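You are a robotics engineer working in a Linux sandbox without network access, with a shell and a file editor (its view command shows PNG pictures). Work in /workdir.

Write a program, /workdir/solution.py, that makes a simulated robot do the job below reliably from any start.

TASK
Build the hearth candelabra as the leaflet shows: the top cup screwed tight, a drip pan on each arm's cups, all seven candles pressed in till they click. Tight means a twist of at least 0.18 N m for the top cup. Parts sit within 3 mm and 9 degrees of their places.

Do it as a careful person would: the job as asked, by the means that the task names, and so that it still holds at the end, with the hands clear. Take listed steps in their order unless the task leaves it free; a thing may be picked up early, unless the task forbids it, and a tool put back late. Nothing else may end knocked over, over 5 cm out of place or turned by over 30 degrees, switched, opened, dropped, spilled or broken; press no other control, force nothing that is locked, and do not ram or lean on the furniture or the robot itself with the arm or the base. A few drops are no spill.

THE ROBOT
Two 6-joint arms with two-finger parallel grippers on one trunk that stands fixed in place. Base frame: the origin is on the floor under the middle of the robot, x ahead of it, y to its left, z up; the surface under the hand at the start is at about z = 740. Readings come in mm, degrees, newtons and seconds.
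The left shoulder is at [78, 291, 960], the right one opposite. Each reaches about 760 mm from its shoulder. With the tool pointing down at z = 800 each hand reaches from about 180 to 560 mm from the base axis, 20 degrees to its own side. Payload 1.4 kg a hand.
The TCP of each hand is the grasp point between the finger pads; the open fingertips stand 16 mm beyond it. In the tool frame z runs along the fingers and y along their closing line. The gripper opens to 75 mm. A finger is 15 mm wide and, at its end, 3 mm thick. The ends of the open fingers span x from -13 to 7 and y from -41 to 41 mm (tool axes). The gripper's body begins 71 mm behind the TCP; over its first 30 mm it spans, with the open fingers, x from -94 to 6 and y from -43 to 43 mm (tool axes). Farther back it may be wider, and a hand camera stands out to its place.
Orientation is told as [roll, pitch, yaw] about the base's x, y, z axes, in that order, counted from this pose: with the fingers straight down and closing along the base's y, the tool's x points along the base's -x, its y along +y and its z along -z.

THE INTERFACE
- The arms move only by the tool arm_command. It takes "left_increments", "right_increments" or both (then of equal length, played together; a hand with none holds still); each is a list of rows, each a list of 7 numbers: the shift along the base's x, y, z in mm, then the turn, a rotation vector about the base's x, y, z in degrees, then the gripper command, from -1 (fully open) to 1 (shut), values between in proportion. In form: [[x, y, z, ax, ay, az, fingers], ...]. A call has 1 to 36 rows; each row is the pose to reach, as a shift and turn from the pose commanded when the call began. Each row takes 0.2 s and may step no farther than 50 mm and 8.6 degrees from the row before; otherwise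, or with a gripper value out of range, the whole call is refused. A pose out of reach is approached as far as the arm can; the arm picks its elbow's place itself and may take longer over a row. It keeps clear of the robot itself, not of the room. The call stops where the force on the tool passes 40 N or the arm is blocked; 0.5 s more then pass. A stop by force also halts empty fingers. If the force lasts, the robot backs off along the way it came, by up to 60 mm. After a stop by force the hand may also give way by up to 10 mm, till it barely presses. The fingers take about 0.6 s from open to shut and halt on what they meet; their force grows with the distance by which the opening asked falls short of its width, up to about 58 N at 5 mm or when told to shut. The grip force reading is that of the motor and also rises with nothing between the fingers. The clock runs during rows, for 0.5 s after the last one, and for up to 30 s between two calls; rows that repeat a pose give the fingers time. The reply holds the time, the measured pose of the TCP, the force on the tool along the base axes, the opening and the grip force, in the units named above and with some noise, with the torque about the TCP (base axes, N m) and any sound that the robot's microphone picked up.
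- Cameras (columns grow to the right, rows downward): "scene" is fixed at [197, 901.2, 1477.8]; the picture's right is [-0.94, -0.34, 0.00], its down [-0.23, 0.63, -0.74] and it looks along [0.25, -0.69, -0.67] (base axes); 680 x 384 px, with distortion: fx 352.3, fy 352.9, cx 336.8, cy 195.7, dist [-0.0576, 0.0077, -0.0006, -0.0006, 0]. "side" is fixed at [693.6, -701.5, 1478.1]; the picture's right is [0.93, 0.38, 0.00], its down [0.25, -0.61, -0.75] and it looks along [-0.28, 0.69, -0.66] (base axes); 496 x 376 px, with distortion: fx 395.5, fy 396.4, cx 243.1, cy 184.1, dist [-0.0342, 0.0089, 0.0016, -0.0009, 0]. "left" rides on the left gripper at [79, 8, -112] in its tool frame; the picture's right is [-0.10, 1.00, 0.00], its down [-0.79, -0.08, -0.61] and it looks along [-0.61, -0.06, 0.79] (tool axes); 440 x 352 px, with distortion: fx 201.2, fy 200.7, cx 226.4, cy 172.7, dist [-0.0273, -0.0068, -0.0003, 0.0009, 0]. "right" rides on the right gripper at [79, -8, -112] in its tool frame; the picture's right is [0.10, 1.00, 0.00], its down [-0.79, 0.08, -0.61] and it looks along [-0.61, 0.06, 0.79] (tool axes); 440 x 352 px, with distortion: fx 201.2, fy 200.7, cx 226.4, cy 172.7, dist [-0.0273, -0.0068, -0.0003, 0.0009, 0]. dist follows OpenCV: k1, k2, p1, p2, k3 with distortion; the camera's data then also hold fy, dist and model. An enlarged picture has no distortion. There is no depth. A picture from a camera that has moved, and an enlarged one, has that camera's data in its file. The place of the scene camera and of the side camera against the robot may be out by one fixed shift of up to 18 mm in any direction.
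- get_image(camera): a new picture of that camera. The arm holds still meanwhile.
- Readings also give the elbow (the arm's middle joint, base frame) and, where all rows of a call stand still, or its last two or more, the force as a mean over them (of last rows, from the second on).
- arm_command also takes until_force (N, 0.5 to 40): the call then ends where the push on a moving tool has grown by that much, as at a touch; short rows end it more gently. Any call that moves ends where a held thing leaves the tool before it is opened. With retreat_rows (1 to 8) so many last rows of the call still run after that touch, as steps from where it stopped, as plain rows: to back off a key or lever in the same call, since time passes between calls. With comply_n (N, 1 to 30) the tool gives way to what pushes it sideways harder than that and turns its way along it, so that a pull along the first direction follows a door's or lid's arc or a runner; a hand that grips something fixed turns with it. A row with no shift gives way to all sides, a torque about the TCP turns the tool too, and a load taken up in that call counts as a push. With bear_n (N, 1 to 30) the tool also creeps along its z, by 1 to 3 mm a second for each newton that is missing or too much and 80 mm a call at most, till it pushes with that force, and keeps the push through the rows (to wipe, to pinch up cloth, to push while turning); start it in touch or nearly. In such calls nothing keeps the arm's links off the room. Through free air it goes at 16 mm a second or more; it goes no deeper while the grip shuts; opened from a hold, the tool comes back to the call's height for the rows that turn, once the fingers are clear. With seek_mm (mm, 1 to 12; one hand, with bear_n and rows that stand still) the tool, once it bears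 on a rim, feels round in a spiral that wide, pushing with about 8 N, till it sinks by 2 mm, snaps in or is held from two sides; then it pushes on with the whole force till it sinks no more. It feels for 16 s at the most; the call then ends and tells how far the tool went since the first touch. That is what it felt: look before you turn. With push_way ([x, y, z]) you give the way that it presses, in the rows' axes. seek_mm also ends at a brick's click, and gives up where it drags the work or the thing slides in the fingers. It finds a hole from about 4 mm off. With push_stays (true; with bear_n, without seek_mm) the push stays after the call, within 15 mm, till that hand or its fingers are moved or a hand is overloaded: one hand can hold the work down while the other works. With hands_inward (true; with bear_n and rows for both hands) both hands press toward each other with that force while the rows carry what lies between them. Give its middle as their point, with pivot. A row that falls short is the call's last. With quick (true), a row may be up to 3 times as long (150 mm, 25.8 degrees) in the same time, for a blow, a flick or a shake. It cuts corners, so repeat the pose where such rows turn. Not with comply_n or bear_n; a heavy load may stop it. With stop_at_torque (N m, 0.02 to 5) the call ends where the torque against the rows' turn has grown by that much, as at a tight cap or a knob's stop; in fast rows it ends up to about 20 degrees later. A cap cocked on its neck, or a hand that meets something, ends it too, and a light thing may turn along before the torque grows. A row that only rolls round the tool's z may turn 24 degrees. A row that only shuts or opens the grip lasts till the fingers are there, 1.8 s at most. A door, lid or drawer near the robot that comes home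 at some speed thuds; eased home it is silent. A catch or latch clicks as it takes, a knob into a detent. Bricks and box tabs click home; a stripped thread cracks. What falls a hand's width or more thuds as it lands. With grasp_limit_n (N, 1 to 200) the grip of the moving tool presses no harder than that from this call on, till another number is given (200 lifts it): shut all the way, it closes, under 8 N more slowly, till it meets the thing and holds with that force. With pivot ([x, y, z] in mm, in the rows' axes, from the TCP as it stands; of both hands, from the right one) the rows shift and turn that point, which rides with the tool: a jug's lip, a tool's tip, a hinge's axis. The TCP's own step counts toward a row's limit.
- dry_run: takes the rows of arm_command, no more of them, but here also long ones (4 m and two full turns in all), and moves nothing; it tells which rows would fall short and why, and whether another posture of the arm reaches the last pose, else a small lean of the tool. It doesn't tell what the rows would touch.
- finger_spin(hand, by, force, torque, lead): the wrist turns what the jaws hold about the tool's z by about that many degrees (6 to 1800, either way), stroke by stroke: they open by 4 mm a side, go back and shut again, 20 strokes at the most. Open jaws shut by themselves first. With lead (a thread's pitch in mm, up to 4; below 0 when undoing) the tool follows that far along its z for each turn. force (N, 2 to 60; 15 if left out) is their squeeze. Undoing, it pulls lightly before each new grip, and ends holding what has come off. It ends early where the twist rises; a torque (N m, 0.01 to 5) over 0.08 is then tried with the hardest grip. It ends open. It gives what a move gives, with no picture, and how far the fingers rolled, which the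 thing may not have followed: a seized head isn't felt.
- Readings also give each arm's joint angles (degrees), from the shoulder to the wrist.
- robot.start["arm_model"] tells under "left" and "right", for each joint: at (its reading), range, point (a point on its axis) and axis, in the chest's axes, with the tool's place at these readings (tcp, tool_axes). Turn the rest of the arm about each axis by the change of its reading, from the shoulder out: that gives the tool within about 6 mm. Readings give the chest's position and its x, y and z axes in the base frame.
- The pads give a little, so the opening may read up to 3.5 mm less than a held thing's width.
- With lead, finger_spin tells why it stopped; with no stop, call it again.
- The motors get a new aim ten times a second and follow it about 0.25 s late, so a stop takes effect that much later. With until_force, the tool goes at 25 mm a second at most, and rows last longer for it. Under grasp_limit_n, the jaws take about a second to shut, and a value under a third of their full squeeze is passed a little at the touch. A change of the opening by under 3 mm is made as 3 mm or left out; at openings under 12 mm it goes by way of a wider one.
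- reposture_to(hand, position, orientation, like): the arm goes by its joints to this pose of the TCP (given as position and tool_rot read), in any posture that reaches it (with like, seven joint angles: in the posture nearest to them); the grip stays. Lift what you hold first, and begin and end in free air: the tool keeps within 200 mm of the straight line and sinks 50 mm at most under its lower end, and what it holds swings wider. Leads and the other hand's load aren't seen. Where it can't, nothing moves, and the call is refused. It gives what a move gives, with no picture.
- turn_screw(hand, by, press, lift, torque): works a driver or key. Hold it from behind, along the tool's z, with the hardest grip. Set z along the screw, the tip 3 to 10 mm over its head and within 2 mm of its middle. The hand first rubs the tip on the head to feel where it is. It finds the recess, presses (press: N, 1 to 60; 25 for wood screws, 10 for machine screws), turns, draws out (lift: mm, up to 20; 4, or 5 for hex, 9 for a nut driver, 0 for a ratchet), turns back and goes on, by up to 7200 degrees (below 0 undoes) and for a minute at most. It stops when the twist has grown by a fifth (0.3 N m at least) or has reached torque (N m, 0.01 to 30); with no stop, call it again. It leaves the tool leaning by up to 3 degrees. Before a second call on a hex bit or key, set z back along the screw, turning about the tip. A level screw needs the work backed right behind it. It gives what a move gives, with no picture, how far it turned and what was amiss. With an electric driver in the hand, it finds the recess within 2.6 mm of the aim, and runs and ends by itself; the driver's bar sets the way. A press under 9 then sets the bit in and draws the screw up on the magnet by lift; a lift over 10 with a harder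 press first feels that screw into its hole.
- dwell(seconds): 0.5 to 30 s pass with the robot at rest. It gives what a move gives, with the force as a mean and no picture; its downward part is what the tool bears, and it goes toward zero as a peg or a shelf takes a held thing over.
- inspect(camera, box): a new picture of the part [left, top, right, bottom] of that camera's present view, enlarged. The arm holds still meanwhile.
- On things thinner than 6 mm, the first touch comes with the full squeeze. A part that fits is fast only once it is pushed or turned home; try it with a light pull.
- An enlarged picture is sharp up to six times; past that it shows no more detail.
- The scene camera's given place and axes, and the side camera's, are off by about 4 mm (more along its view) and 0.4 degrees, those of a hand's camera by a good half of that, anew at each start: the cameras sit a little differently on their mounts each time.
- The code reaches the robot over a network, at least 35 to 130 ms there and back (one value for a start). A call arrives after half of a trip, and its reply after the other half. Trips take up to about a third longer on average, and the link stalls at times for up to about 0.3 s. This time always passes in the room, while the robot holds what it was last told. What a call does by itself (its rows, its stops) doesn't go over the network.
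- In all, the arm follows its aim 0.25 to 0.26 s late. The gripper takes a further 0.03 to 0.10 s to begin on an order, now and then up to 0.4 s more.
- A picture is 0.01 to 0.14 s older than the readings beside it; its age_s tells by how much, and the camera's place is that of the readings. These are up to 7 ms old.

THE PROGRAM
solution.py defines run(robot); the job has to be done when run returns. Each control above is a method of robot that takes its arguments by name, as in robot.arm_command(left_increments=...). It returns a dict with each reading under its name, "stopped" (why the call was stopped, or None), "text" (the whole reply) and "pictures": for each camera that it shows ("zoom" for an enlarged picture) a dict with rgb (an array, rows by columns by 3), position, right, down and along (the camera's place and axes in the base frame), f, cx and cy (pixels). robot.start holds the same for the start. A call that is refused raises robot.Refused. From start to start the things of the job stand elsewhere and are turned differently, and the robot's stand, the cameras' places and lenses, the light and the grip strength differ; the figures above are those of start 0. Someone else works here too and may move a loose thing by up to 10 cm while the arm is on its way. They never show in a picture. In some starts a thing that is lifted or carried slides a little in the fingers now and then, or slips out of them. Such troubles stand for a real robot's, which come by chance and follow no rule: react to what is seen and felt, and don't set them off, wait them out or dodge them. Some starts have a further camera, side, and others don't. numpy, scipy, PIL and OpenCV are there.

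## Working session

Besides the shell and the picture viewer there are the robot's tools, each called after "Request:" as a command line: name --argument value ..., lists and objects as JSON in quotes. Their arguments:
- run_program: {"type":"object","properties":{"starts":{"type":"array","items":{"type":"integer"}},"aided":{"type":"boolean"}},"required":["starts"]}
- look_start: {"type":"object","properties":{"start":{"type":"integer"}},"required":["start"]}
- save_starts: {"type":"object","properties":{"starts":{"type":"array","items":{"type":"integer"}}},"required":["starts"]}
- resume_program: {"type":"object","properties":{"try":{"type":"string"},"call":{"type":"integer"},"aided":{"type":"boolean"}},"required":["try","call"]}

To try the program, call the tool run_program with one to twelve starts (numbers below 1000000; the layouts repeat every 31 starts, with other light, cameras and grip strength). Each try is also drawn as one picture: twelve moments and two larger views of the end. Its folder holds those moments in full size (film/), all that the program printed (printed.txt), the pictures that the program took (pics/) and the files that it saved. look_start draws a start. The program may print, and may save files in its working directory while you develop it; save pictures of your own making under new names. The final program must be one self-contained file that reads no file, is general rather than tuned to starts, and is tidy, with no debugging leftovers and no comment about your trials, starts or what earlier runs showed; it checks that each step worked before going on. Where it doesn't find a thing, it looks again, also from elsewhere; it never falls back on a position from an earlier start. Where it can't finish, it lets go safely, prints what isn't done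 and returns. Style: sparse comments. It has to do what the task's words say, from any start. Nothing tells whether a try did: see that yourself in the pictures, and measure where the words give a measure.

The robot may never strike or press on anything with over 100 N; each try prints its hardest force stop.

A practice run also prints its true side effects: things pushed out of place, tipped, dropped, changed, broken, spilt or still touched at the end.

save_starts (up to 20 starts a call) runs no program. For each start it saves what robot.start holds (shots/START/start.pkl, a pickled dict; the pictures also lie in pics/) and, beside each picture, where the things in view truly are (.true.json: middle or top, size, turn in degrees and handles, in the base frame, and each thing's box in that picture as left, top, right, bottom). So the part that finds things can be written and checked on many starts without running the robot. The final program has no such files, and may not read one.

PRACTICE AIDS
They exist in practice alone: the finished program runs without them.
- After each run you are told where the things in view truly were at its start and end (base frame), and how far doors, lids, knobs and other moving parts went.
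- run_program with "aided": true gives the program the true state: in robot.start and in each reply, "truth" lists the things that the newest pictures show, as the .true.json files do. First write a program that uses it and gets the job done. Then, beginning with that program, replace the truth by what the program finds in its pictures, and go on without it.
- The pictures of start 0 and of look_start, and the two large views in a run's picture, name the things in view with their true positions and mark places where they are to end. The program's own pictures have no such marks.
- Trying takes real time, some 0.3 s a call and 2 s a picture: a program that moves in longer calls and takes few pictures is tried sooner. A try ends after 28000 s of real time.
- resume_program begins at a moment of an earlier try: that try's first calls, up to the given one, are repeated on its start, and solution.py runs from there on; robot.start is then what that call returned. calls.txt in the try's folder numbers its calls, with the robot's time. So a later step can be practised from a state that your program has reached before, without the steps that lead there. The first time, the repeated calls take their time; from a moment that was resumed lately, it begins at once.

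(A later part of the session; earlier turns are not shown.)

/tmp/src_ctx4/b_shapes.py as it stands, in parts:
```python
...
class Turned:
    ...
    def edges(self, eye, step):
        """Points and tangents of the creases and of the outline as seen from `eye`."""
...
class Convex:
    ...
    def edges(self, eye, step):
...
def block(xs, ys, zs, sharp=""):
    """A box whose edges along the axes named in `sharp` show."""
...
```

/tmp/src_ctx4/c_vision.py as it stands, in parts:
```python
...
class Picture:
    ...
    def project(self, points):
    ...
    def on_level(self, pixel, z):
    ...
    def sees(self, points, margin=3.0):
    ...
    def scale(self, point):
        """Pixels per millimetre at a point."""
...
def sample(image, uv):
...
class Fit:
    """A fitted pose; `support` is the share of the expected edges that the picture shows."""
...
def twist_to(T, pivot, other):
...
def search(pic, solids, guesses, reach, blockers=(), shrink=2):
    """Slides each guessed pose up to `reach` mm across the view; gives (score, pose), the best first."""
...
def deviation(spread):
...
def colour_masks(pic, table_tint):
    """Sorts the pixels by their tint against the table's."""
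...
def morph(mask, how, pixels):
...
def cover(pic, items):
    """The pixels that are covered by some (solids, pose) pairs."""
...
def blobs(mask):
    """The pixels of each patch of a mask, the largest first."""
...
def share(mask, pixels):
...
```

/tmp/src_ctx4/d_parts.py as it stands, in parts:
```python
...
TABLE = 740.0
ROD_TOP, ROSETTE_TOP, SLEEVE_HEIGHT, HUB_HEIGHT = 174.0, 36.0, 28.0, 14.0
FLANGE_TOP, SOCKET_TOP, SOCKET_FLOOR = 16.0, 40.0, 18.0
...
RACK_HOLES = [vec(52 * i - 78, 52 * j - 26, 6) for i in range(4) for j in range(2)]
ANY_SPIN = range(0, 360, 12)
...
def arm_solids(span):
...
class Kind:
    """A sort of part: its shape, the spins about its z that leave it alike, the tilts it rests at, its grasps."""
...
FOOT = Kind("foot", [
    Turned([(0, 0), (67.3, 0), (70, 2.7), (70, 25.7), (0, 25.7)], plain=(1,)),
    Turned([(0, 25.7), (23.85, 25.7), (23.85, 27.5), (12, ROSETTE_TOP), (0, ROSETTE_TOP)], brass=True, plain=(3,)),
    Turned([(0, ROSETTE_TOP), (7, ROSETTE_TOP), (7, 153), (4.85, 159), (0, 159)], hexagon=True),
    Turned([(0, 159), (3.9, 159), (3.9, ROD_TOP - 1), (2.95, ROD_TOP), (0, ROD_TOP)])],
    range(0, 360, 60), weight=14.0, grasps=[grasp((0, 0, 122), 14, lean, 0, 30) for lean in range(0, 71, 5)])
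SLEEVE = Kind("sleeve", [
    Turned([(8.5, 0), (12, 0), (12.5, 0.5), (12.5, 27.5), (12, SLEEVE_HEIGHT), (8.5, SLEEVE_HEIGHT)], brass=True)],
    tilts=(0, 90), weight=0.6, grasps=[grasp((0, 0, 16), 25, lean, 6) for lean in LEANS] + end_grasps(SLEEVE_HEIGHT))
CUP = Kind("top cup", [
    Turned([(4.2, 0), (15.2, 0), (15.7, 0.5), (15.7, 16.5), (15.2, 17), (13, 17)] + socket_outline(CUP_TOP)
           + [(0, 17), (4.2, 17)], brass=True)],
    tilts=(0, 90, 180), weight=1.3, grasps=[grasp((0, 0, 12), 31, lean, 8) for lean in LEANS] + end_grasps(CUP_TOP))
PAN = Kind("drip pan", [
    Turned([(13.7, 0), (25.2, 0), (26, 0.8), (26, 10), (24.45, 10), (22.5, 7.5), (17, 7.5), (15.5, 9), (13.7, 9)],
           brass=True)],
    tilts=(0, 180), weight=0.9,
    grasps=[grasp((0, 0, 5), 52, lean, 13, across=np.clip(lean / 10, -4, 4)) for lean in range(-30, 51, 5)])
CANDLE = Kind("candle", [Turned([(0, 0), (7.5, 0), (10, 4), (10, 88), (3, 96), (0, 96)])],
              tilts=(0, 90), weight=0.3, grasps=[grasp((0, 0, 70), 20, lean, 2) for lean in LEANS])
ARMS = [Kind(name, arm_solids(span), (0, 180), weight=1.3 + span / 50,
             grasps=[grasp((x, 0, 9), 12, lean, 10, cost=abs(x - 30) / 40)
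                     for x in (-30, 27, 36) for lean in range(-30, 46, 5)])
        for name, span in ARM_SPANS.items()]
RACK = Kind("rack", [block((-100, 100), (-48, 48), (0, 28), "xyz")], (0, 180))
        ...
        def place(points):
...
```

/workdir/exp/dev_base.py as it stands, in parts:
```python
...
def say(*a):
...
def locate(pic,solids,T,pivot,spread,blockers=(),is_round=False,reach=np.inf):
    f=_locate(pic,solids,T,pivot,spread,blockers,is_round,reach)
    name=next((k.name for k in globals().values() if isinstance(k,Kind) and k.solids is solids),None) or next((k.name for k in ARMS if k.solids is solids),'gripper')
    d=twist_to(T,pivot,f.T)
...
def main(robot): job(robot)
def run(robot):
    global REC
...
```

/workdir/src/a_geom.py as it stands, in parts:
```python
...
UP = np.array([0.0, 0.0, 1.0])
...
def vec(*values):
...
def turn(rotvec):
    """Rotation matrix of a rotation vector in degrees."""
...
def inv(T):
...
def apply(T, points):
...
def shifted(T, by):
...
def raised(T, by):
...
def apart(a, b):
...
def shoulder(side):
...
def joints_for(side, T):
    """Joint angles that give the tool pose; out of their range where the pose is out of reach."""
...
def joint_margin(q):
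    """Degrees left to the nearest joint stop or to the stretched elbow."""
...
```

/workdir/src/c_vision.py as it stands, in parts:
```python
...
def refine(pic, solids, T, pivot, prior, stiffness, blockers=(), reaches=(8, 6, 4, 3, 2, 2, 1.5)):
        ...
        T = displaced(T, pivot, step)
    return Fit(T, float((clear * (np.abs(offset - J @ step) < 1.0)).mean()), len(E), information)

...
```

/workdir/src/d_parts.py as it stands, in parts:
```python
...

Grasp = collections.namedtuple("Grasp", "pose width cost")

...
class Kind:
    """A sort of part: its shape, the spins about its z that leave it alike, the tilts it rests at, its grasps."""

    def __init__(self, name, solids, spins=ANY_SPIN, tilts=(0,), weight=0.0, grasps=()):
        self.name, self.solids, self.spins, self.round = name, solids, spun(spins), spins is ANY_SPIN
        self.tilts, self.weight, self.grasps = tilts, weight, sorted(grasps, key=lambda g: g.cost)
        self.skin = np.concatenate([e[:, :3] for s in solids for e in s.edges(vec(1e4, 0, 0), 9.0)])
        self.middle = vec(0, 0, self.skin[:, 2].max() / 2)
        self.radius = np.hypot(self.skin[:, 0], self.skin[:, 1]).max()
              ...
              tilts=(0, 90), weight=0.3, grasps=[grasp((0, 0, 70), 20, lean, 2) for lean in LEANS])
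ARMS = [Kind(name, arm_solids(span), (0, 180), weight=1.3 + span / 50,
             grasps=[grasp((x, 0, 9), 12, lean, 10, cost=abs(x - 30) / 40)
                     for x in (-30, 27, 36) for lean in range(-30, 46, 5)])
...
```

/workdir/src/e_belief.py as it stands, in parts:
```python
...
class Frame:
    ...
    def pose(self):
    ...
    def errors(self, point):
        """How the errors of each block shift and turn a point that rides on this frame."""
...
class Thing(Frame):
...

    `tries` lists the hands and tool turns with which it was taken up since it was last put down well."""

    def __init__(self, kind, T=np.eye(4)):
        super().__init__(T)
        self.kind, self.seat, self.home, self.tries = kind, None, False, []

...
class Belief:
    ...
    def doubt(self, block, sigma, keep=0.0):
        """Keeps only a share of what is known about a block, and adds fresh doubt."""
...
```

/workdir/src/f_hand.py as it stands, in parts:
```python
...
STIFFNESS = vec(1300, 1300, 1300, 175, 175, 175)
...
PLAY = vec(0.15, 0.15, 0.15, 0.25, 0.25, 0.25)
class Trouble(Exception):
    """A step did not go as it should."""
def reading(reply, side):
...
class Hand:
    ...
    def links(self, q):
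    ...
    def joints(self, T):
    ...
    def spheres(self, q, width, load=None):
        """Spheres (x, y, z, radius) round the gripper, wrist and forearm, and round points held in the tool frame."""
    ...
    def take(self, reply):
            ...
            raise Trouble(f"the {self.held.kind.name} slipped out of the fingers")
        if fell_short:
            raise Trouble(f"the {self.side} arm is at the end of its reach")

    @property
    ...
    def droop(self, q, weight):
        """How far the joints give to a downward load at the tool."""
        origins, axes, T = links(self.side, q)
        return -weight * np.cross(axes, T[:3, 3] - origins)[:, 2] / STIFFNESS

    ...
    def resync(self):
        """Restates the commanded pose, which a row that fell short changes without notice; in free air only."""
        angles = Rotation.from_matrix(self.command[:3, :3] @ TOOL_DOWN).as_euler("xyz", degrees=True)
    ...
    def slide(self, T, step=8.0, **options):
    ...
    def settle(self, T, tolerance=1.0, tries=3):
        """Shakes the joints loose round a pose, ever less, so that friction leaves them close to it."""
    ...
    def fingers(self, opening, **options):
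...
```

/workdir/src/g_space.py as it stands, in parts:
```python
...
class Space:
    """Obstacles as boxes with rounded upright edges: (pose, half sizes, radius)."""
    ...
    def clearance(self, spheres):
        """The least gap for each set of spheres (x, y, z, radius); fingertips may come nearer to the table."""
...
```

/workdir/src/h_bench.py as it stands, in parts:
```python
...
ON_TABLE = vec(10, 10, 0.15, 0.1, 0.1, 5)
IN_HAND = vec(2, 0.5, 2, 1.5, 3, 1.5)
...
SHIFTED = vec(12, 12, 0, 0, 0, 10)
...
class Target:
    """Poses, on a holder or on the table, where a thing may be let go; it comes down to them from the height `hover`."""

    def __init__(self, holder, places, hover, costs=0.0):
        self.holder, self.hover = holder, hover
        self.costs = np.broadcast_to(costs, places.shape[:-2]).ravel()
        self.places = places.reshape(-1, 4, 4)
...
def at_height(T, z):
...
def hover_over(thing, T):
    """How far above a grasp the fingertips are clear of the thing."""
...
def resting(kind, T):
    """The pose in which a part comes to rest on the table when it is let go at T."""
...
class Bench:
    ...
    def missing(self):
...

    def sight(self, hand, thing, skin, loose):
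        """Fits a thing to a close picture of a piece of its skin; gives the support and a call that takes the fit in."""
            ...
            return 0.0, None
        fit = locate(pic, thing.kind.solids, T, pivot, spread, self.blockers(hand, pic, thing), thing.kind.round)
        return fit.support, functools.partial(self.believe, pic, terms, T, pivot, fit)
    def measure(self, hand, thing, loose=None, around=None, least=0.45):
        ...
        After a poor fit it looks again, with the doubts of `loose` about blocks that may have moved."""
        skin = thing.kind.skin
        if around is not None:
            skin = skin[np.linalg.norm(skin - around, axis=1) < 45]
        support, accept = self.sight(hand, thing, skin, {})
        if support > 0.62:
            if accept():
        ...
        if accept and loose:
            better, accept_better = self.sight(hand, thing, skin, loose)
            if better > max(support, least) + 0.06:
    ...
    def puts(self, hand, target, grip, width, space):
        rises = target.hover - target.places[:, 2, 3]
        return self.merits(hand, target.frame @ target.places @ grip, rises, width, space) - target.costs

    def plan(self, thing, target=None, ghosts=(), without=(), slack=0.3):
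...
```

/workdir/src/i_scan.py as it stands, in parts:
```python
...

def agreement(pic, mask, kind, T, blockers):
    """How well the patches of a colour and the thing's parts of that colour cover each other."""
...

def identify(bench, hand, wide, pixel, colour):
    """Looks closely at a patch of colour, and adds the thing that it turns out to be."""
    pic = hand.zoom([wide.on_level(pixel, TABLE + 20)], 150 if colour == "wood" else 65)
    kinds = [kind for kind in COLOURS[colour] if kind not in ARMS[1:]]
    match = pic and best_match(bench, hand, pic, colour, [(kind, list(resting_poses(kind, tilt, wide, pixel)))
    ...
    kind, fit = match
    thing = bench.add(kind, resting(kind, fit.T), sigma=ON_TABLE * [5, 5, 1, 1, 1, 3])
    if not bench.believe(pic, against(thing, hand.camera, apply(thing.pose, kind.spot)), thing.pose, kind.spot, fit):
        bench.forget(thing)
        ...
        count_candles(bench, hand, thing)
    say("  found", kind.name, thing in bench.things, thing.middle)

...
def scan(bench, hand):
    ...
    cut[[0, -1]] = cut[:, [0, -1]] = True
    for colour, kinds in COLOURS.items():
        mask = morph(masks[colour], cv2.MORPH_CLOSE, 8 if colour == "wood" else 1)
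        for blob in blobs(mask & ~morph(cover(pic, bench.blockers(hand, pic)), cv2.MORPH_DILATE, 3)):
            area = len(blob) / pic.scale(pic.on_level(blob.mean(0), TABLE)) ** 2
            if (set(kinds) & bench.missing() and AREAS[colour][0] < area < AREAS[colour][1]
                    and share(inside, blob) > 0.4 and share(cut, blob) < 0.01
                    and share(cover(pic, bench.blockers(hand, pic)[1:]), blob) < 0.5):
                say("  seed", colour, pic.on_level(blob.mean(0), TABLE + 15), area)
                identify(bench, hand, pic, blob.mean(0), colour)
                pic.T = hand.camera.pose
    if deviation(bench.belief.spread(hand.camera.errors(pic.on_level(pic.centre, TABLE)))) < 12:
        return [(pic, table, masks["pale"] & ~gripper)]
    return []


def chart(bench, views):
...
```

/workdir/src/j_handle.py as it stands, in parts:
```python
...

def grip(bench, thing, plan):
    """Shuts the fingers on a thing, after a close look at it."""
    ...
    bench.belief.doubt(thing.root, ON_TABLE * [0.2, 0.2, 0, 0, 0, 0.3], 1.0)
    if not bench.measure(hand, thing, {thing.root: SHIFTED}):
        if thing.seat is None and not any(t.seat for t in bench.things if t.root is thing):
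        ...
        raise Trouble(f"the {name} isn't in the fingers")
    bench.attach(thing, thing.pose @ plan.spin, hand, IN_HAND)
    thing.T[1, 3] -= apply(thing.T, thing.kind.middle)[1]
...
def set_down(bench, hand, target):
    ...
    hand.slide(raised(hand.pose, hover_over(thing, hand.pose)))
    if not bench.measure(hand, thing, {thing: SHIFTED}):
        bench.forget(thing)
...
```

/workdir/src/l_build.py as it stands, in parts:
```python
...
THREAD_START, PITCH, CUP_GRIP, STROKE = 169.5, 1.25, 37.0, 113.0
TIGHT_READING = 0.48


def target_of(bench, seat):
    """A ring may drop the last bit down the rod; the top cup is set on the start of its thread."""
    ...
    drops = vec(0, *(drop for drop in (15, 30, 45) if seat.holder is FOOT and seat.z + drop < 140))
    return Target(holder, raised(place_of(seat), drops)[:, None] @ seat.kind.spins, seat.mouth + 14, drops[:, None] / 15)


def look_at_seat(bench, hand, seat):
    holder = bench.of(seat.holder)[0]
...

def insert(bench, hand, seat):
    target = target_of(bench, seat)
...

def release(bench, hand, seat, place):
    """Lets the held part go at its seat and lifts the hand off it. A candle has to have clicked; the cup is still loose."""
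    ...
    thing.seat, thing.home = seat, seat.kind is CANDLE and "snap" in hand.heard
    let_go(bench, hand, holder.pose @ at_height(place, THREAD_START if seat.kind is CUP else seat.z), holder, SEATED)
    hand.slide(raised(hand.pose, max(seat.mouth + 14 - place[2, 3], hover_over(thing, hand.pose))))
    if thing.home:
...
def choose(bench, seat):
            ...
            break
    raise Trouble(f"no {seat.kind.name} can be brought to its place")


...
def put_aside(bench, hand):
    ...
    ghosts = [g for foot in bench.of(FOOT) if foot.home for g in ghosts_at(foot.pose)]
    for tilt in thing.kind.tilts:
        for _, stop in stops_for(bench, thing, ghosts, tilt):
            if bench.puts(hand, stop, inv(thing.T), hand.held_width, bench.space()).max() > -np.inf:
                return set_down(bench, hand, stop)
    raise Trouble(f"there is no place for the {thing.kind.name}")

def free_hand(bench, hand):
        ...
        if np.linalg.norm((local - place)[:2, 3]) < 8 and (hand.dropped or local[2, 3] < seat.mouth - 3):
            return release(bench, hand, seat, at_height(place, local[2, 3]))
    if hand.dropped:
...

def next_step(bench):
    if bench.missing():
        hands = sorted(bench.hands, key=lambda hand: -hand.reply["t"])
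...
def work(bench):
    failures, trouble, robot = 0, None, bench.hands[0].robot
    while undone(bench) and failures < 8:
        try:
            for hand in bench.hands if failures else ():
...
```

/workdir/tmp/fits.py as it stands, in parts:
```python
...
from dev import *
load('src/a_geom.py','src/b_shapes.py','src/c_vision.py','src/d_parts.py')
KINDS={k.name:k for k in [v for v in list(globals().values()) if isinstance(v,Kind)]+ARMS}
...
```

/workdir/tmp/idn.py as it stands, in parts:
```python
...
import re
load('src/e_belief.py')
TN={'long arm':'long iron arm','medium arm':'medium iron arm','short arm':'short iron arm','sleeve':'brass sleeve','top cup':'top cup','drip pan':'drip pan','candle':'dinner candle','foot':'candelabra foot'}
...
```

```bash
cd /workdir && grep -n "TROUBLE\|STOP\|REFIT" runs/027_start88/notes.txt | cut -c1-200; cat > tmp/t9.py <<'E'
import sys; sys.path.insert(0,'/workdir/tmp')
from ld import *
import pickle
for run in sorted(glob.glob('/workdir/runs/027*')):
    calls,fits=pickle.load(open(run+'/log.pkl','rb'))
    for n,name,k,r in calls:
        if 'would meet' in r.get('text','') or 'body' in r.get('text',''):
            side='left' if 'left_increments' in k else 'right'
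            print(run[-7:],n,side,[l for l in r['text'].split('\n') if 'body' in l or 'meet' in l][0][:230], np.round(r[side+'_position']),np.round(r[side+'_tool_rot']))
E
OMP_NUM_THREADS=1 python3 tmp/t9.py
```

```text
604:[518 1049s] STOP arm_command stopped in row 3 (left hand): the torque grew by the amount asked; the commanded pose is now the measured one
802:[693 1405s] STOP arm_command stopped in row 5 (right hand): the held thing left the tool; the commanded pose is now the measured one
803:[693 1405s] TROUBLE the drip pan slipped out of the fingers
940:[814 1660s] TROUBLE the left arm is at the end of its reach
945:[818 1665s] TROUBLE the candle on the long arm isn't home
948:[820 1668s] REFIT candle on the long arm [-135.06    0.12   18.14]
start88 814 left left hand out of reach, approached as far as the arm can: row 3 (row 3: the arm would meet the robot's body; short by 4.0 mm and 2.0 degrees) [255. 230. 895.] [ -2. -17. -18.]
```

```bash
cd /workdir && sed -n 925,962p runs/027_start88/notes.txt | cut -c1-190; cat > tmp/t9.py <<'E'
import sys; sys.path.insert(0,'/workdir/tmp')
from ld import *
import pickle
sp=Space([])
for run in sorted(glob.glob('/workdir/runs/027*')):
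    calls,fits=pickle.load(open(run+'/log.pkl','rb')); 
    b=load(run.split('/')[-1]); out=[]
    for n,name,k,r in calls:
        if 'snap' in str(r.get('heard')) or 'would meet' in r.get('text',''):
            side='left' if 'left_increments' in k else 'right'; h=b.hands[side=='right']
            q=joints_for(side,reading(r,side)); p=q+h.droop(q,22.)
            out.append((n,round(float(sp.clearance(h.spheres(q,20)))),round(float(sp.clearance(h.spheres(p,20)))),round(float(joint_margin(p))),round(apart(h.links(q)[2],h.links(p)[2]))))
    print(out)
E
OMP_NUM_THREADS=1 python3 tmp/t9.py | grep -v snap_
```

```text
[804 1644s]     resync l
[804 1644s]     travel l [262. 227. 933.] err [-1.5 -0.7  1.2 -0.2 -0.  -0.3] F [-0.  0. -1.]
[805 1644s]   fit candle sup 0.66 n 190 d [ 0.1 -0.  -0.1  0.   0.1 -0. ] sd [1.2 0.6 0.9 0.6 1.  1.6]
[806 1644s]   fit long arm sup 0.74 n 187 d [ 0.6  0.7 -0.2  0.1  0.  -0.2] sd [2.4 2.5 1.2 0.4 0.4 1. ]
[806 1644s]   aim [-1.95 -1.58  9.22 -0.21  0.04 -0.07] [0.61 0.33 0.84 0.35 0.45 1.72]
[807 1649s]     settle l [263. 228. 925.] err [ 0.3  0.3  1.  -0.2 -0.2  0.1] F [ 0. -0. -0.]
[808 1649s]   fit candle sup 0.74 n 201 d [ 0.1 -0.  -0.1  0.1  0.  -0. ] sd [1.2 0.6 0.8 0.6 1.  1.7]
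[809 1649s]   fit long arm sup 0.77 n 193 d [-0.2 -0.1 -0.  -0.   0.   0. ] sd [1.5 0.8 0.9 0.3 0.3 0.7]
[809 1649s]   aim [ 0.72  0.19  0.94 -0.12 -0.16  0.05] [0.57 0.3  0.75 0.32 0.43 1.78]
[810 1653s]     slide l [262. 228. 909.] err [-0.6 -0.4 -2.8  0.   0.3 -0.2] F [ 2.  0. -2.]
[810 1653s]   stage 30.00 27.23
[811 1655s]     slide l [262. 228. 895.] err [-0.5 -0.4  3.3  0.   0.3 -0.2] F [-1.  1.  6.]
[811 1655s]   stage 16.00 19.32
[812 1657s]   push 6 [1.5, -0.9, 7.0] [-0.73  0.05  1.1   0.18  0.38 -0.22]
[813 1658s]   push 8 [-0.7, 0.0, 7.5] [-0.53  0.58  0.88  0.2   0.48 -0.02]
[814 1660s] TROUBLE the left arm is at the end of its reach
[816 1662s]     fingers l 36.00 w 35.80
[817 1665s]     slide l [254. 232. 942.] err [-17.4   6.2 -12.    1.4   4.1   0. ] F [ 1. -1.  0.]
[818 1665s]   fit candle sup 0.64 n 185 d [-0.   0.9  1.   0.3  0.6  0. ] sd [2.1 1.6 1.2 1.2 1.3 2.1]
[818 1665s]   seated candle on the long arm [-0.06  0.12  0.14] 1.00
[818 1665s] TROUBLE the candle on the long arm isn't home
[819 1666s]     fingers l 36.00 w 35.80
[820 1668s]     slide l [236. 238. 970.] err [-16.9   5.6 -14.5   1.7   4.5  -0.1] F [-1.  1. -1.]
[820 1668s] REFIT candle on the long arm [-135.06    0.12   18.14]
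[822 1672s]     resync l
[822 1672s]     travel l [262. 229. 942.] err [-6.5  3.7 -5.4  1.7  2.1  0.3] F [ 0. -0. -2.]
[823 1672s]   fit candle sup 0.80 n 211 d [-1.7 -0.4  0.9 -0.2  0.3  0. ] sd [3.2 3.8 1.  0.4 0.7 2.6]
[824 1674s]     slide l [261. 228. 935.] err [-0.8  0.   0.1  0.1 -0.4 -0. ] F [-1.  0. -1.]
[825 1677s]     slide l [261. 228. 894.] err [ 0.  -0.1 -2.1  0.2 -0.  -0. ] F [ 0. -0. -1.]
[826 1681s]     settle l [261. 228. 894.] err [ 0.1  0.2 -0.  -0.  -0.1  0.1] F [ 2.  0. -0.]
[827 1682s]     fingers l 0 w 18.60
[828 1686s]     settle l [260. 228. 894.] err [-0.1  0.2  0.2  0.1  0.1 -0. ] F [0. 0. 0.]
[829 1688s]   push 6 [0.2, 0.2, 4.0] [ 0.22  0.45 -0.25  0.08  0.02  0.08]
[830 1690s]   push 8 [-0.5, 0.5, 5.7] [ 0.24 -0.18 -0.54  0.18 -0.01 -0.22]
[831 1692s]   push 10 [1.4, 0.8, 8.5] [ 0.34  0.04 -0.74  0.18 -0.01 -0.12]
[832 1693s]   push 12 [1.8, -0.3, 11.2] [ 0.53  0.16 -0.85  0.09  0.02 -0.12]
[833 1695s]   push 14 [0.9, 0.5, 12.7] [ 0.73  0.36 -0.94  0.18 -0.01 -0.02]
[834 1697s]   push 16 [-0.2, 0.0, 15.2] [ 0.73  0.47 -1.04  0.18 -0.01 -0.02]
[(651, 40, 40, 23, 0), (683, 40, 40, 34, 0), (713, 40, 40, 25, 0), (743, 40, 40, 21, 0), (779, 40, 40, 20, 0), (816, 40, 40, 24, 0), (846, 40, 40, 20, 0)]
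[(638, 37, 37, 24, 0), (670, 40, 40, 43, 0), (700, 36, 36, 43, 0), (739, 40, 40, 34, 0), (774, 23, 23, 30, 0), (805, 40, 40, 46, 0), (836, 40, 40, 40, 0)]
[(618, 40, 40, 34, 0), (650, 40, 40, 28, 0), (681, 40, 40, 23, 0), (718, 40, 40, 23, 0), (750, 40, 40, 23, 0), (779, 40, 40, 29, 0), (808, 40, 40, 30, 0)]
[(748, 40, 40, 29, 0), (780, 40, 40, 21, 0), (816, 40, 40, 35, 0), (854, 40, 40, 51, 0), (885, 40, 40, 50, 0)]
[]
[(768, 40, 40, 29, 0), (800, 40, 40, 29, 0), (831, 40, 40, 29, 0), (861, 40, 40, 23, 0), (891, 40, 40, 22, 0), (923, 40, 40, 28, 0), (954, 40, 40, 31, 0)]
[]
[(661, 40, 40, 19, 0), (696, 40, 40, 70, 0), (730, 40, 40, 24, 0), (763, 40, 40, 20, 0), (796, 40, 40, 31, 0), (830, 40, 40, 29, 0), (860, 40, 40, 30, 0)]
[(673, 40, 40, 32, 0), (702, 40, 40, 21, 0), (732, 40, 40, 28, 0), (761, 40, 40, 25, 0), (791, 40, 40, 28, 0), (823, 40, 40, 28, 0), (853, 40, 40, 33, 0)]
[(814, 12, 12, 36, 0), (835, 40, 40, 31, 0), (868, 40, 40, 45, 0), (904, 40, 40, 23, 0), (940, 40, 40, 52, 0), (969, 40, 40, 49, 0), (1010, 40, 40, 25, 0), (1043, 40, 40, 55, 0)]
[(639, 40, 40, 27, 0), (673, 40, 40, 25, 0), (704, 40, 40, 21, 0), (735, 40, 40, 26, 0), (765, 40, 40, 22, 0), (798, 40, 40, 27, 0), (829, 40, 40, 31, 0)]
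[]
```

```bash
cd /workdir && cat > tmp/e1.py <<'E'
import sys; sys.path.insert(0,'/workdir/tmp')
from sub import *
# --- survey
f='src/i_scan.py'
cut(f,'def agreement(','def identify(','''def agreement(pic, mask, solids, T, blockers):
    """How well the patches of a mask and some solids cover each other."""
    model, shown = cover(pic, [(solids, T)]), mask.astype(np.uint8)
    cv2.drawContours(shown, cv2.findContours(shown, cv2.RETR_EXTERNAL, cv2.CHAIN_APPROX_SIMPLE)[0], -1, 1, -1)
    near = morph(model, cv2.MORPH_DILATE, min(8 * pic.scale(T[:3, 3]), 30)) & ~cover(pic, blockers)
    return (near & model & (shown > 0)).sum() / ((near & (model | (shown > 0))).sum() + 1)


def best_match(bench, hand, pic, colour, choices):
    """The (kind, fit) that explains a picture best among choices of (kind, poses), or None."""
    blockers, masks = bench.blockers(hand, pic), colour_masks(pic, hand.table_tint)
    shape, rough = ~masks["table"], []
    occupied = morph(shape, cv2.MORPH_DILATE, 4).astype(np.float32)
    for kind, poses in choices:
        found = [(score * sample(occupied, pic.project(points[pic.sees(points)])[None]).mean() ** 2, T, kind)
                 for score, T in search(pic, kind.solids, poses, 60 if kind is RACK else 15, blockers, 3)
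                 for points in [apply(T, kind.skin)] if pic.sees(points).any()]
        rough += sorted(found, key=lambda item: -item[0])[:1]
    best, most = None, 0
    for _, T, kind in sorted(rough, key=lambda item: -item[0])[:5]:
        spread = bench.belief.spread(hand.camera.errors(apply(T, kind.spot)))
        spread += np.diag(vec(4, 4, 0, 6 * (kind is PAN), 6 * (kind is PAN), 4) ** 2)
        fit = locate(pic, kind.solids, T, kind.spot, spread, blockers, kind.round, 10)
        agreed = [agreement(pic, shape, kind.solids, fit.T, blockers),
                  agreement(pic, shape if kind is RACK else masks[colour], kind.patches, fit.T, blockers)]
        say("    match", kind.name, round(T[2, 2]), _, fit.support, *agreed)
        if fit.support > 0.45 and min(agreed) > 0.7 and fit.support + sum(agreed) > most:
            best, most = (kind, fit), fit.support + sum(agreed)
    return best


''')
sub(f,'if kind not in ARMS[1:]]','if kind is not ARMS[1]]')
sub(f,'''    thing = bench.add(kind, resting(kind, fit.T), sigma=ON_TABLE * [5, 5, 1, 1, 1, 3])
''','''    propped = kind is PAN and abs(fit.T[2, 2]) < 0.995
    thing = bench.add(kind, resting(kind, fit.T), sigma=MOVED + (JOLTED if propped else ON_TABLE))
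''')
cut(f,'    for colour, kinds in COLOURS.items():','    if deviation(bench.belief.spread(hand.camera.errors(pic.on','''    for colour, kinds in COLOURS.items():
        if colour == "pale" and (bench.table_edges is None or RACK in bench.missing()):
            break
        racked = [(CANDLE.solids, rack.pose @ pose(hole)) for rack in bench.of(RACK) for hole in RACK_HOLES]
        known = cover(pic, bench.blockers(hand, pic) + racked * (colour == "pale"))
        mask = morph(masks[colour], cv2.MORPH_CLOSE, 8 if colour == "wood" else 1)
        for blob in blobs(mask & ~morph(known, cv2.MORPH_DILATE, 3)):
            area = len(blob) / pic.scale(pic.on_level(blob.mean(0), TABLE)) ** 2
            if (set(kinds) & bench.missing() and AREAS[colour][0] < area < AREAS[colour][1]
                    and share(inside, blob) > 0.4 and share(cut, blob) < 0.01
                    and share(cover(pic, bench.blockers(hand, pic)[1:]), blob) < 0.5):
                say("  seed", colour, pic.on_level(blob.mean(0), TABLE + 15), area)
                identify(bench, hand, pic, blob.mean(0), colour)
                pic.T = hand.camera.pose
''')
# --- vision
sub('src/c_vision.py','''    return Fit(T, float((clear * (np.abs(offset - J @ step) < 1.0)).mean()), len(E), information)''',
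'''    return Fit(T, float((clear * (np.abs(offset - J @ step) < 1.0)).sum() / max(len(E), 60)), len(E), information)''')
# --- parts
f='src/d_parts.py'
sub(f,'''Grasp = collections''','''def hub_solids(span):
    """An arm of which only the middle shows edges."""
    solids = arm_solids(span)[:1]
    for end in (-1, 1):
        solids += [block((end * 13.5, end * 34), (-5.65, 5.65), (1.5, 12.2), "x"),
                   block((end * (span - 13), end * (span + 13)), (-13, 13), (0, SOCKET_TOP))]
    return solids


Grasp = collections''')
sub(f,'''    """A sort of part: its shape, the spins about its z that leave it alike, the tilts it rests at, its grasps."""

    def __init__(self, name, solids, spins=ANY_SPIN, tilts=(0,), weight=0.0, grasps=()):
''','''    """A sort of part: its shape, the spins about its z that leave it alike, the tilts it rests at, its grasps.

    Its `core` is the piece by which it is measured in the hand."""

    def __init__(self, name, solids, spins=ANY_SPIN, tilts=(0,), weight=0.0, grasps=(), core=None):
        self.core = Kind(name, core, spins) if core else self
''')
sub(f,'''weight=1.3 + span / 50,
''','''weight=1.3 + span / 50, core=hub_solids(span),
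''')
# --- bench
f='src/h_bench.py'
sub(f,'''MOVED = ''','''JOLTED = vec(12, 12, 4, 8, 8, 10)
MOVED = ''')
sub(f,'''it comes down to them from the height `hover`."""

    def __init__(self, holder, places, hover, costs=0.0):
        self.holder, self.hover = holder, hover
''','''it comes down to them from the height `hover`."""

    def __init__(self, holder, places, hover, costs=0.0, push=0.0):
        self.holder, self.hover, self.push = holder, hover, push
''')
sub(f,'''    def sight(self, hand, thing, skin, loose):''','''    def sight(self, hand, thing, solids, skin, loose):''')
sub(f,'locate(pic, thing.kind.solids, T, pivot, spread, self.blockers','locate(pic, solids, T, pivot, spread, self.blockers')
sub(f,'''        skin = thing.kind.skin
        if around is not None:
            skin = skin[np.linalg.norm(skin - around, axis=1) < 45]
        support, accept = self.sight(hand, thing, skin, {})
''','''        model = thing.kind.core if thing is hand.held else thing.kind
        skin = model.skin if around is None else model.skin[np.linalg.norm(model.skin - around, axis=1) < 45]
        support, accept = self.sight(hand, thing, model.solids, skin, {})
''')
sub(f,'self.sight(hand, thing, skin, loose)','self.sight(hand, thing, model.solids, skin, loose)')
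sub(f,'''        rises = target.hover - target.places[:, 2, 3]
        return self.merits(hand, target.frame @ target.places @ grip, rises, width, space) - target.costs
''','''        poses = target.frame @ target.places @ grip
        merits = self.merits(hand, poses, target.hover - target.places[:, 2, 3], width, space) - target.costs
        k = np.flatnonzero(merits > -np.inf)
        if target.push and len(k):
            q = hand.joints(poses[k])
            q += hand.droop(q, target.push)
            room = np.minimum(Space([]).clearance(hand.spheres(q, width)), 4 * joint_margin(q))
            merits[k] -= np.clip(2 - room / 10, 0, 3)
        return merits
''')
f='src/f_hand.py'
sub(f,'np.cross(axes, T[:3, 3] - origins)[:, 2] / STIFFNESS','np.cross(axes, T[..., None, :3, 3] - origins)[..., 2] / STIFFNESS')
sub(f,'''        if fell_short:
            raise Trouble''','''        if fell_short:
            self.resync()
            raise Trouble''')
sub(f,'''without notice; in free air only."""''','''without notice."""''')
f='src/e_belief.py'
sub(f,'''    `tries` lists the hands and tool turns with which it was taken up since it was last put down well."""''',
'''    `tries` lists the hands and tool turns with which it was taken up since it was last put down well,
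    and `origin` is where it last lay on the table."""''')
sub(f,'''self.kind, self.seat, self.home, self.tries = kind, None, False, []''','''self.kind, self.seat, self.home, self.tries, self.origin = kind, None, False, [], None''')
f='src/j_handle.py'
sub(f,'''def grip(bench''','''def unsettled(thing):
    """The doubts to allow when a thing isn't quite where it is expected; a round one can't show the foot's turn."""
    root = thing.root
    if root.kind is FOOT and thing.kind not in ARMS:
        return {root: SHIFTED * [1, 1, 0, 0, 0, 0]}
    return {root: JOLTED if root.kind.round else SHIFTED}


def grip(bench''')
sub(f,'bench.measure(hand, thing, {thing.root: SHIFTED})','bench.measure(hand, thing, unsettled(thing))')
sub(f,'''    bench.attach(thing, thing.pose @ plan.spin, hand, IN_HAND)''','''    thing.origin = None if thing.parent else thing.pose
    bench.attach(thing, thing.pose @ plan.spin, hand, IN_HAND)''')
sub(f,'''    if not bench.measure(hand, thing, {thing: SHIFTED}):''','''    if not bench.measure(hand, thing, unsettled(thing)):''')
# --- build
f='src/l_build.py'
sub(f,'''seat.mouth + 14, drops[:, None] / 15)''','''seat.mouth + 14, drops[:, None] / 15,
                  push=22.0 * (seat.kind is CANDLE))''')
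cut(f,'def look_at_seat','def insert(','''def look_at_seat(bench, hand, seat, widely=False):
    holder = bench.of(seat.holder)[0]
    around = None if seat.holder is FOOT else vec(seat.x, 0, seat.mouth)
    return bench.measure(hand, holder, unsettled(holder) if widely else None, around)


def aim(bench, hand, seat, hover):
    """Brings the held thing to a pose over its holder, by looking at both; False if the holder isn't seen."""
    thing, holder = hand.held, bench.of(seat.holder)[0]
    bench.belief.doubt(holder, vec(0.3, 0.3, 0.15, 0.15, 0.15, 0.8), 1.0)
    if seat.kind in ARMS:
        # An arm right over the rod hides it.
        hand.slide(shifted(hand.pose, 30 * hand.pose[:3, 1] + 5 * UP))
    for attempt in range(7):
        look_at_held(bench, hand)
        if not look_at_seat(bench, hand, seat, attempt == 0) and (attempt == 0 or seat.kind not in ARMS):
            return False
        error = twist_to(holder.pose @ hover, np.zeros(3), thing.pose)
        say("  aim", error, np.sqrt(bench.belief.spread(against(thing, holder, thing.pose[:3, 3])).diagonal()))
        if np.linalg.norm(error[:2]) < seat.tolerance * (1 + attempt / 8) and np.linalg.norm(error[3:]) < 1.5 and attempt:
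            break
        if np.linalg.norm(error[:2]) > 10:
            hand.slide(holder.pose @ raised(hover, 8) @ inv(thing.T))
        hand.settle(holder.pose @ hover @ inv(thing.T), seat.tolerance, 1 + (attempt > 1))
    return True


def find_foot(bench, hand):
    """Looks widely for the foot, or for the long arm on it; a bare foot that has been moved is to be placed anew."""
    foot = bench.of(FOOT)[0]
    before, bare = foot.pose, not any(t.seat for t in bench.things)
    marker = next((t for t in bench.of(ARMS[0]) if t.home), foot)
    hand.slide(raised(hand.pose, 50))
    if not bench.measure(hand, marker, {foot: MOVED}) and not look_round(bench, marker, {foot: MOVED}):
        if bare:
            bench.forget(foot)
        raise Trouble("the foot isn't where it was")
    if bare and apart(foot.pose, before) > 15:
        foot.home = False
        raise Trouble("the foot has moved")


def descend(bench, hand, seat, place):
    """Slides the held thing down to its place, in stages; False if it meets something on the way."""
    thing, holder = hand.held, bench.of(seat.holder)[0]

    def local():
        return inv(holder.pose) @ thing.pose

    def lower(z, step, nudge=np.zeros(6), centre=False):
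        z = max(z, place[2, 3] - (5 if seat.kind is CUP else 2))
        T = holder.pose @ at_height(place, z) @ pose(nudge[:3], turn(nudge[3:])) @ inv(thing.T)
        hand.slide(T, step)
        if local()[2, 3] > max(z + 5, place[2, 3] + 3) or centre and np.linalg.norm(local()[:2, 3]) > 1.2:
            hand.settle(T, 2, 1)
        say("  stage", z, local()[:3, 3])
        return local()[2, 3] < z + 7

    if seat.kind is SLEEVE or seat.kind in ARMS:
        for nudge in NUDGES:
            if not lower(ROD_TOP - 10, 1.5, nudge, not nudge.any()):
                return False
            if lower(ROD_TOP - 31, 3.5, nudge):
                lower(0, 3.5)
                return True
        return False
    if not lower(seat.mouth - 10, 1.5) or seat.kind is not CUP and not lower(0, 3.5):
        return False
    if seat.kind is CUP:
        bench.belief.doubt(hand.play, 2 * PLAY, 1.0)
        look_at_seat(bench, hand, seat)
        say("  cup", local()[2, 3])
    return local()[2, 3] < place[2, 3] + (2.3 if seat.kind is CUP else 5)


''')
sub(f,'''TIGHT_READING = 0.48
''','''TIGHT_READING = 0.48
# Shifts and turns with which a ring is tried where it catches on the rod's shoulder.
NUDGES = np.array([(0, 0, 0, 0, 0, 0), (2.5, 0, 0, 0, 2, 3), (-1.2, 2.2, 0, 0, -2, -3), (-1.2, -2.2, 0, 0, 0, 0)], float)
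''')
sub(f,'''    let_go(bench, hand, holder.pose @ at_height(place, THREAD''','''    rise = seat.mouth + 14 - (inv(holder.pose) @ thing.pose)[2, 3]
    let_go(bench, hand, holder.pose @ at_height(place, THREAD''')
sub(f,'max(seat.mouth + 14 - place[2, 3], hover_over(thing, hand.pose))','max(rise, hover_over(thing, hand.pose))')
sub(f,'release(bench, hand, seat, at_height(place, local[2, 3]))','release(bench, hand, seat, place)')
sub(f,'''            break
    raise Trouble(f"no {seat.kind.name} can be''','''            break
    for thing in parts + loose_parts(bench):
        bench.forget(thing)
    raise Trouble(f"no {seat.kind.name} can be''')
sub(f,'''    for tilt in thing.kind.tilts:
        for _, stop in stops_for(bench, thing, ghosts, tilt):
            if bench.puts(hand, stop, inv(thing.T), hand.held_width, bench.space()).max() > -np.inf:
                return set_down(bench, hand, stop)
''','''    stops = (stop for tilt in thing.kind.tilts for _, stop in stops_for(bench, thing, ghosts, tilt))
    for stop in itertools.chain(stops, [] if thing.origin is None else [table_target(thing.kind, thing.origin)]):
        if bench.puts(hand, stop, inv(thing.T), hand.held_width, bench.space()).max() > -np.inf:
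            return set_down(bench, hand, stop)
''')
cut(f,'def next_step','def run(','''def next_step(bench, upset):
    if bench.missing():
        hands = sorted(bench.hands, key=lambda hand: -hand.reply["t"])
        if bench.table_edges is not None:
            if bench.is_free(hands[0], hands[0].pose, 10):
                hands[0].fingers(75)
            scan(bench, hands[0])
        survey(bench, hands)
    if FOOT in bench.missing() or RACK in bench.missing():
        raise Trouble("the foot or the rack isn't found")
    foot = bench.of(FOOT)[0]
    if not foot.home:
        return place_foot(bench)
    if upset:
        make_room(bench, ghosts_at(foot.pose))
    fit_part(bench, undone(bench)[0])


''')
sub(f,'''    while undone(bench) and failures < 8:
        try:''','''    for _ in range(80):
        if not undone(bench) or failures == 8:
            break
        try:''')
sub(f,'next_step(bench)\n','next_step(bench, 0 < failures < 4)\n')
sub('exp/dev_base.py',"or next((k.name for k in ARMS if k.solids is solids),'gripper')","or next((k.name+'*'*(k.core.solids is solids) for k in ARMS if k.solids is solids or k.core.solids is solids),'gripper')")
E
python3 tmp/e1.py && ./build.sh src/*.py exp/dev_base.py && cat tmp/fits.py && export OMP_NUM_THREADS=1 OPENBLAS_NUM_THREADS=1 && python3 tmp/rehearse.py 0 4
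```

```text
"""fits.py RUN n1 n2 ... | name : draws logged fits"""
from dev import *
load('src/a_geom.py','src/b_shapes.py','src/c_vision.py','src/d_parts.py')
KINDS={k.name:k for k in [v for v in list(globals().values()) if isinstance(v,Kind)]+ARMS}
def rundir(a): return sorted(glob.glob(f'/workdir/runs/{a}*'))[0] if not os.path.isdir(a) else a
def getfits(run):
    calls,fits=pickle.load(open(run+'/log.pkl','rb')); first=calls[0][0]
    return calls,fits
def picof(run,f):
    pic=Picture(readpic(picmap(run)[f['n']])); pic.T=f['cam']; return pic
@functools.lru_cache(None)
def picmap(run):
    calls,_=getfits(run); ns=[c[0] for c in calls if c[1] in('inspect','get_image')]
    fs=sorted((f for f in glob.glob(run+'/pics/*.png') if not os.path.basename(f).startswith('000')),key=lambda f:int(os.path.basename(f).split('_')[0]))
    return dict(zip(ns[::-1],fs[::-1]))
def solids_of(n): return KINDS[n].solids if n in KINDS else gripper_solids(75 if n=='gripper' else n[1])
def blockers_of(f): return [(solids_of(n),w) for n,w in f['blockers']]
if __name__=='__main__':
    run=rundir(sys.argv[1]); calls,fits=getfits(run)
    sel=[f for f in fits if str(f['n']) in sys.argv[2:] or f['name'] in sys.argv[2:] or (sys.argv[2]=='bad' and f['support']<.5)][:12]
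    k=1.5 if len(sel)<=4 else 1.2 if len(sel)<=6 else 1
    sheet([draw(picof(run,f),[(solids_of(f['name']),f['T'])],k,blockers_of(f)) for f in sel],2 if len(sel)<=4 else 3 if len(sel)<=9 else 4,labels=['%d %s %.2f'%(f['n'],f['name'],f['support']) for f in sel])
0 The candelabra is built. [320.  20.] 60 moves 5 ['top cup'] [(-1.62, 'sleeve 1', '0.44'), (-1.49, 'long arm', '0.26')]  15s
1 The candelabra is built. [395. 160.] 0 moves 6 ['top cup', 'top cup'] [(-2.88, 'drip pan on the short arm', '1.78'), (-2.01, 'candle in the top cup', '1.36')]  17s
2 The candelabra is built. [380. 160.] 150 moves 5 ['top cup'] [(-2.53, 'candle on the short arm', '2.25'), (-2.06, 'candle in the top cup', '1.78')]  15s
3 The candelabra is built. [325. 230.] -138 moves 2 ['top cup', 'top cup'] [(-1.59, 'sleeve 1', '0.44'), (-1.51, 'drip pan on the short arm', '1.00')]  13s
```

```bash
cd /workdir && cat > tmp/e2.py <<'E'
import sys; sys.path.insert(0,'/workdir/tmp')
from sub import *
f='src/i_scan.py'
cut(f,'    propped = kind is PAN','    say("  found"','''    thing = bench.add(kind, resting(kind, fit.T), sigma=MOVED + ON_TABLE)
    terms = against(thing, hand.camera, apply(thing.pose, kind.spot))
    if not bench.believe(pic, terms, thing.pose, kind.spot, fit):
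        # A pan may lie propped on something.
        bench.belief.doubt(thing, JOLTED * (kind is PAN), 1.0)
        if not bench.believe(pic, terms, thing.pose, kind.spot, fit):
            bench.forget(thing)
    if kind is RACK and thing in bench.things:
        count_candles(bench, hand, thing)
''')
E
python3 tmp/e2.py && ./build.sh src/*.py exp/dev_base.py && export OMP_NUM_THREADS=1 OPENBLAS_NUM_THREADS=1 && python3 tmp/rehearse.py 12 10 13 17 && cat tmp/lay.py && python3 -c "
import json,glob
seen={}
for f in glob.glob('/workdir/shots/12/pics/*.true.json'):
    for t in json.load(open(f))['things']: seen[(t['name'],tuple(t['centre']))]=t
for k,t in sorted(seen.items()): print(k,t['yaw'])
"
```

```text
12 Stopped: no drip pan can be brought to its place. Not done: drip pan on the short arm, can [335.  60.] 45 moves 4 ['top cup'] [(-3.03, 'long arm', '0.40'), (-1.62, 'sleeve 1', '0.44')] {' no drip pan can be brought to its place'} 12s
10 The candelabra is built. [320. 100.] 60 moves 6 ['top cup', 'top cup', 'candle'] [(-1.64, 'sleeve 1', '0.44'), (-1.3, 'candle on the short arm', '1.00')]  17s
17 The candelabra is built. [395. 100.] 120 moves 5 ['top cup', 'top cup'] [(-2.8, 'sleeve 3', '2.25'), (-2.53, 'candle on the short arm', '2.25')]  10s
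13 The candelabra is built. [335.  80.] 90 moves 6 ['top cup', 'top cup'] [(-1.74, 'sleeve 3', '0.25'), (-1.64, 'candle on the short arm', '1.36')]  18s
import sys; sys.path.insert(0,'/workdir/tmp')
import numpy as np, cv2
def plan_view(g,things,label='',k=.27,extra=()):
    W,H=int(1400*k),int(640*k); im=np.full((H,W,3),235,np.uint8)
    px=lambda P:np.c_[(800-P[:,1])*k,(780-P[:,0])*k]
    for s in g['SIDE']:
        c=px(g['shoulder'](s)[None])[0]
        for r in (425,):cv2.circle(im,tuple(int(v) for v in c),int(r*k),(200,200,255),1)
    col={'foot':(150,150,150),'rack':(190,140,80),'candle':(255,255,255),'top cup':(255,0,0),'sleeve':(0,130,0),'drip pan':(230,180,0)}
    for t,ghost in [(t,0) for t in things]+[(t,1) for t in extra]:
        for s in t.kind.solids:
            P=np.concatenate(s.hulls()); h=cv2.convexHull((px(g['apply'](t.pose,P))*16).astype(np.int32))
            if ghost: cv2.polylines(im,[h],True,(255,0,255),1,cv2.LINE_AA,4)
            else: cv2.fillConvexPoly(im,h,col.get(t.kind.name,(30,30,30)),cv2.LINE_AA,4)
    cv2.drawMarker(im,tuple(int(v) for v in px(np.array([[350,0]]))[0]),(0,0,255),cv2.MARKER_CROSS,8)
    cv2.putText(im,str(label),(3,12),0,.4,(0,0,0),1); cv2.rectangle(im,(0,0),(W-1,H-1),(0,0,0),1)
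    return im
def grid(ims,cols,out='/workdir/tmp/a.png'):
    ims=list(ims)+[ims[0]*0]*(-len(ims)%cols)
    cv2.imwrite(out,np.vstack([np.hstack(ims[i:i+cols]) for i in range(0,len(ims),cols)])[...,::-1])
if __name__=='__main__':
    import fake; g=fake.g; ims=[]
    for n in range(31):
        b=g['Bench'](fake.R(n)); g['from_truth'](b,n); ims.append(plan_view(g,b.things,n))
    grid(ims,4)
('brass sleeve', (325.0, 232.0, 754.0)) 88.0
('brass sleeve', (329.0, 120.0, 754.0)) -30.0
('brass sleeve', (333.0, 71.0, 754.0)) 5.0
('candelabra foot', (505.0, 199.0, 827.0)) -134.0
('dinner candle', (487.0, -72.0, 794.0)) -72.0
('dinner candle', (503.0, -121.0, 794.0)) -72.0
('drip pan', (330.0, -319.0, 745.0)) 176.0
('drip pan', (352.0, -115.0, 745.0)) 51.0
('drip pan', (434.0, -302.0, 745.0)) 22.0
('drip pan', (572.0, -310.0, 745.0)) 70.0
('drip pan', (575.0, 29.0, 745.0)) -37.0
('drip pan', (728.0, -125.0, 745.0)) -71.0
('long iron arm', (526.0, 497.0, 760.0)) 2.0
('medium iron arm', (406.0, 358.0, 760.0)) 3.0
('short iron arm', (395.0, 664.0, 760.0)) -13.0
('top cup', (602.0, 386.0, 756.0)) -165.0
```

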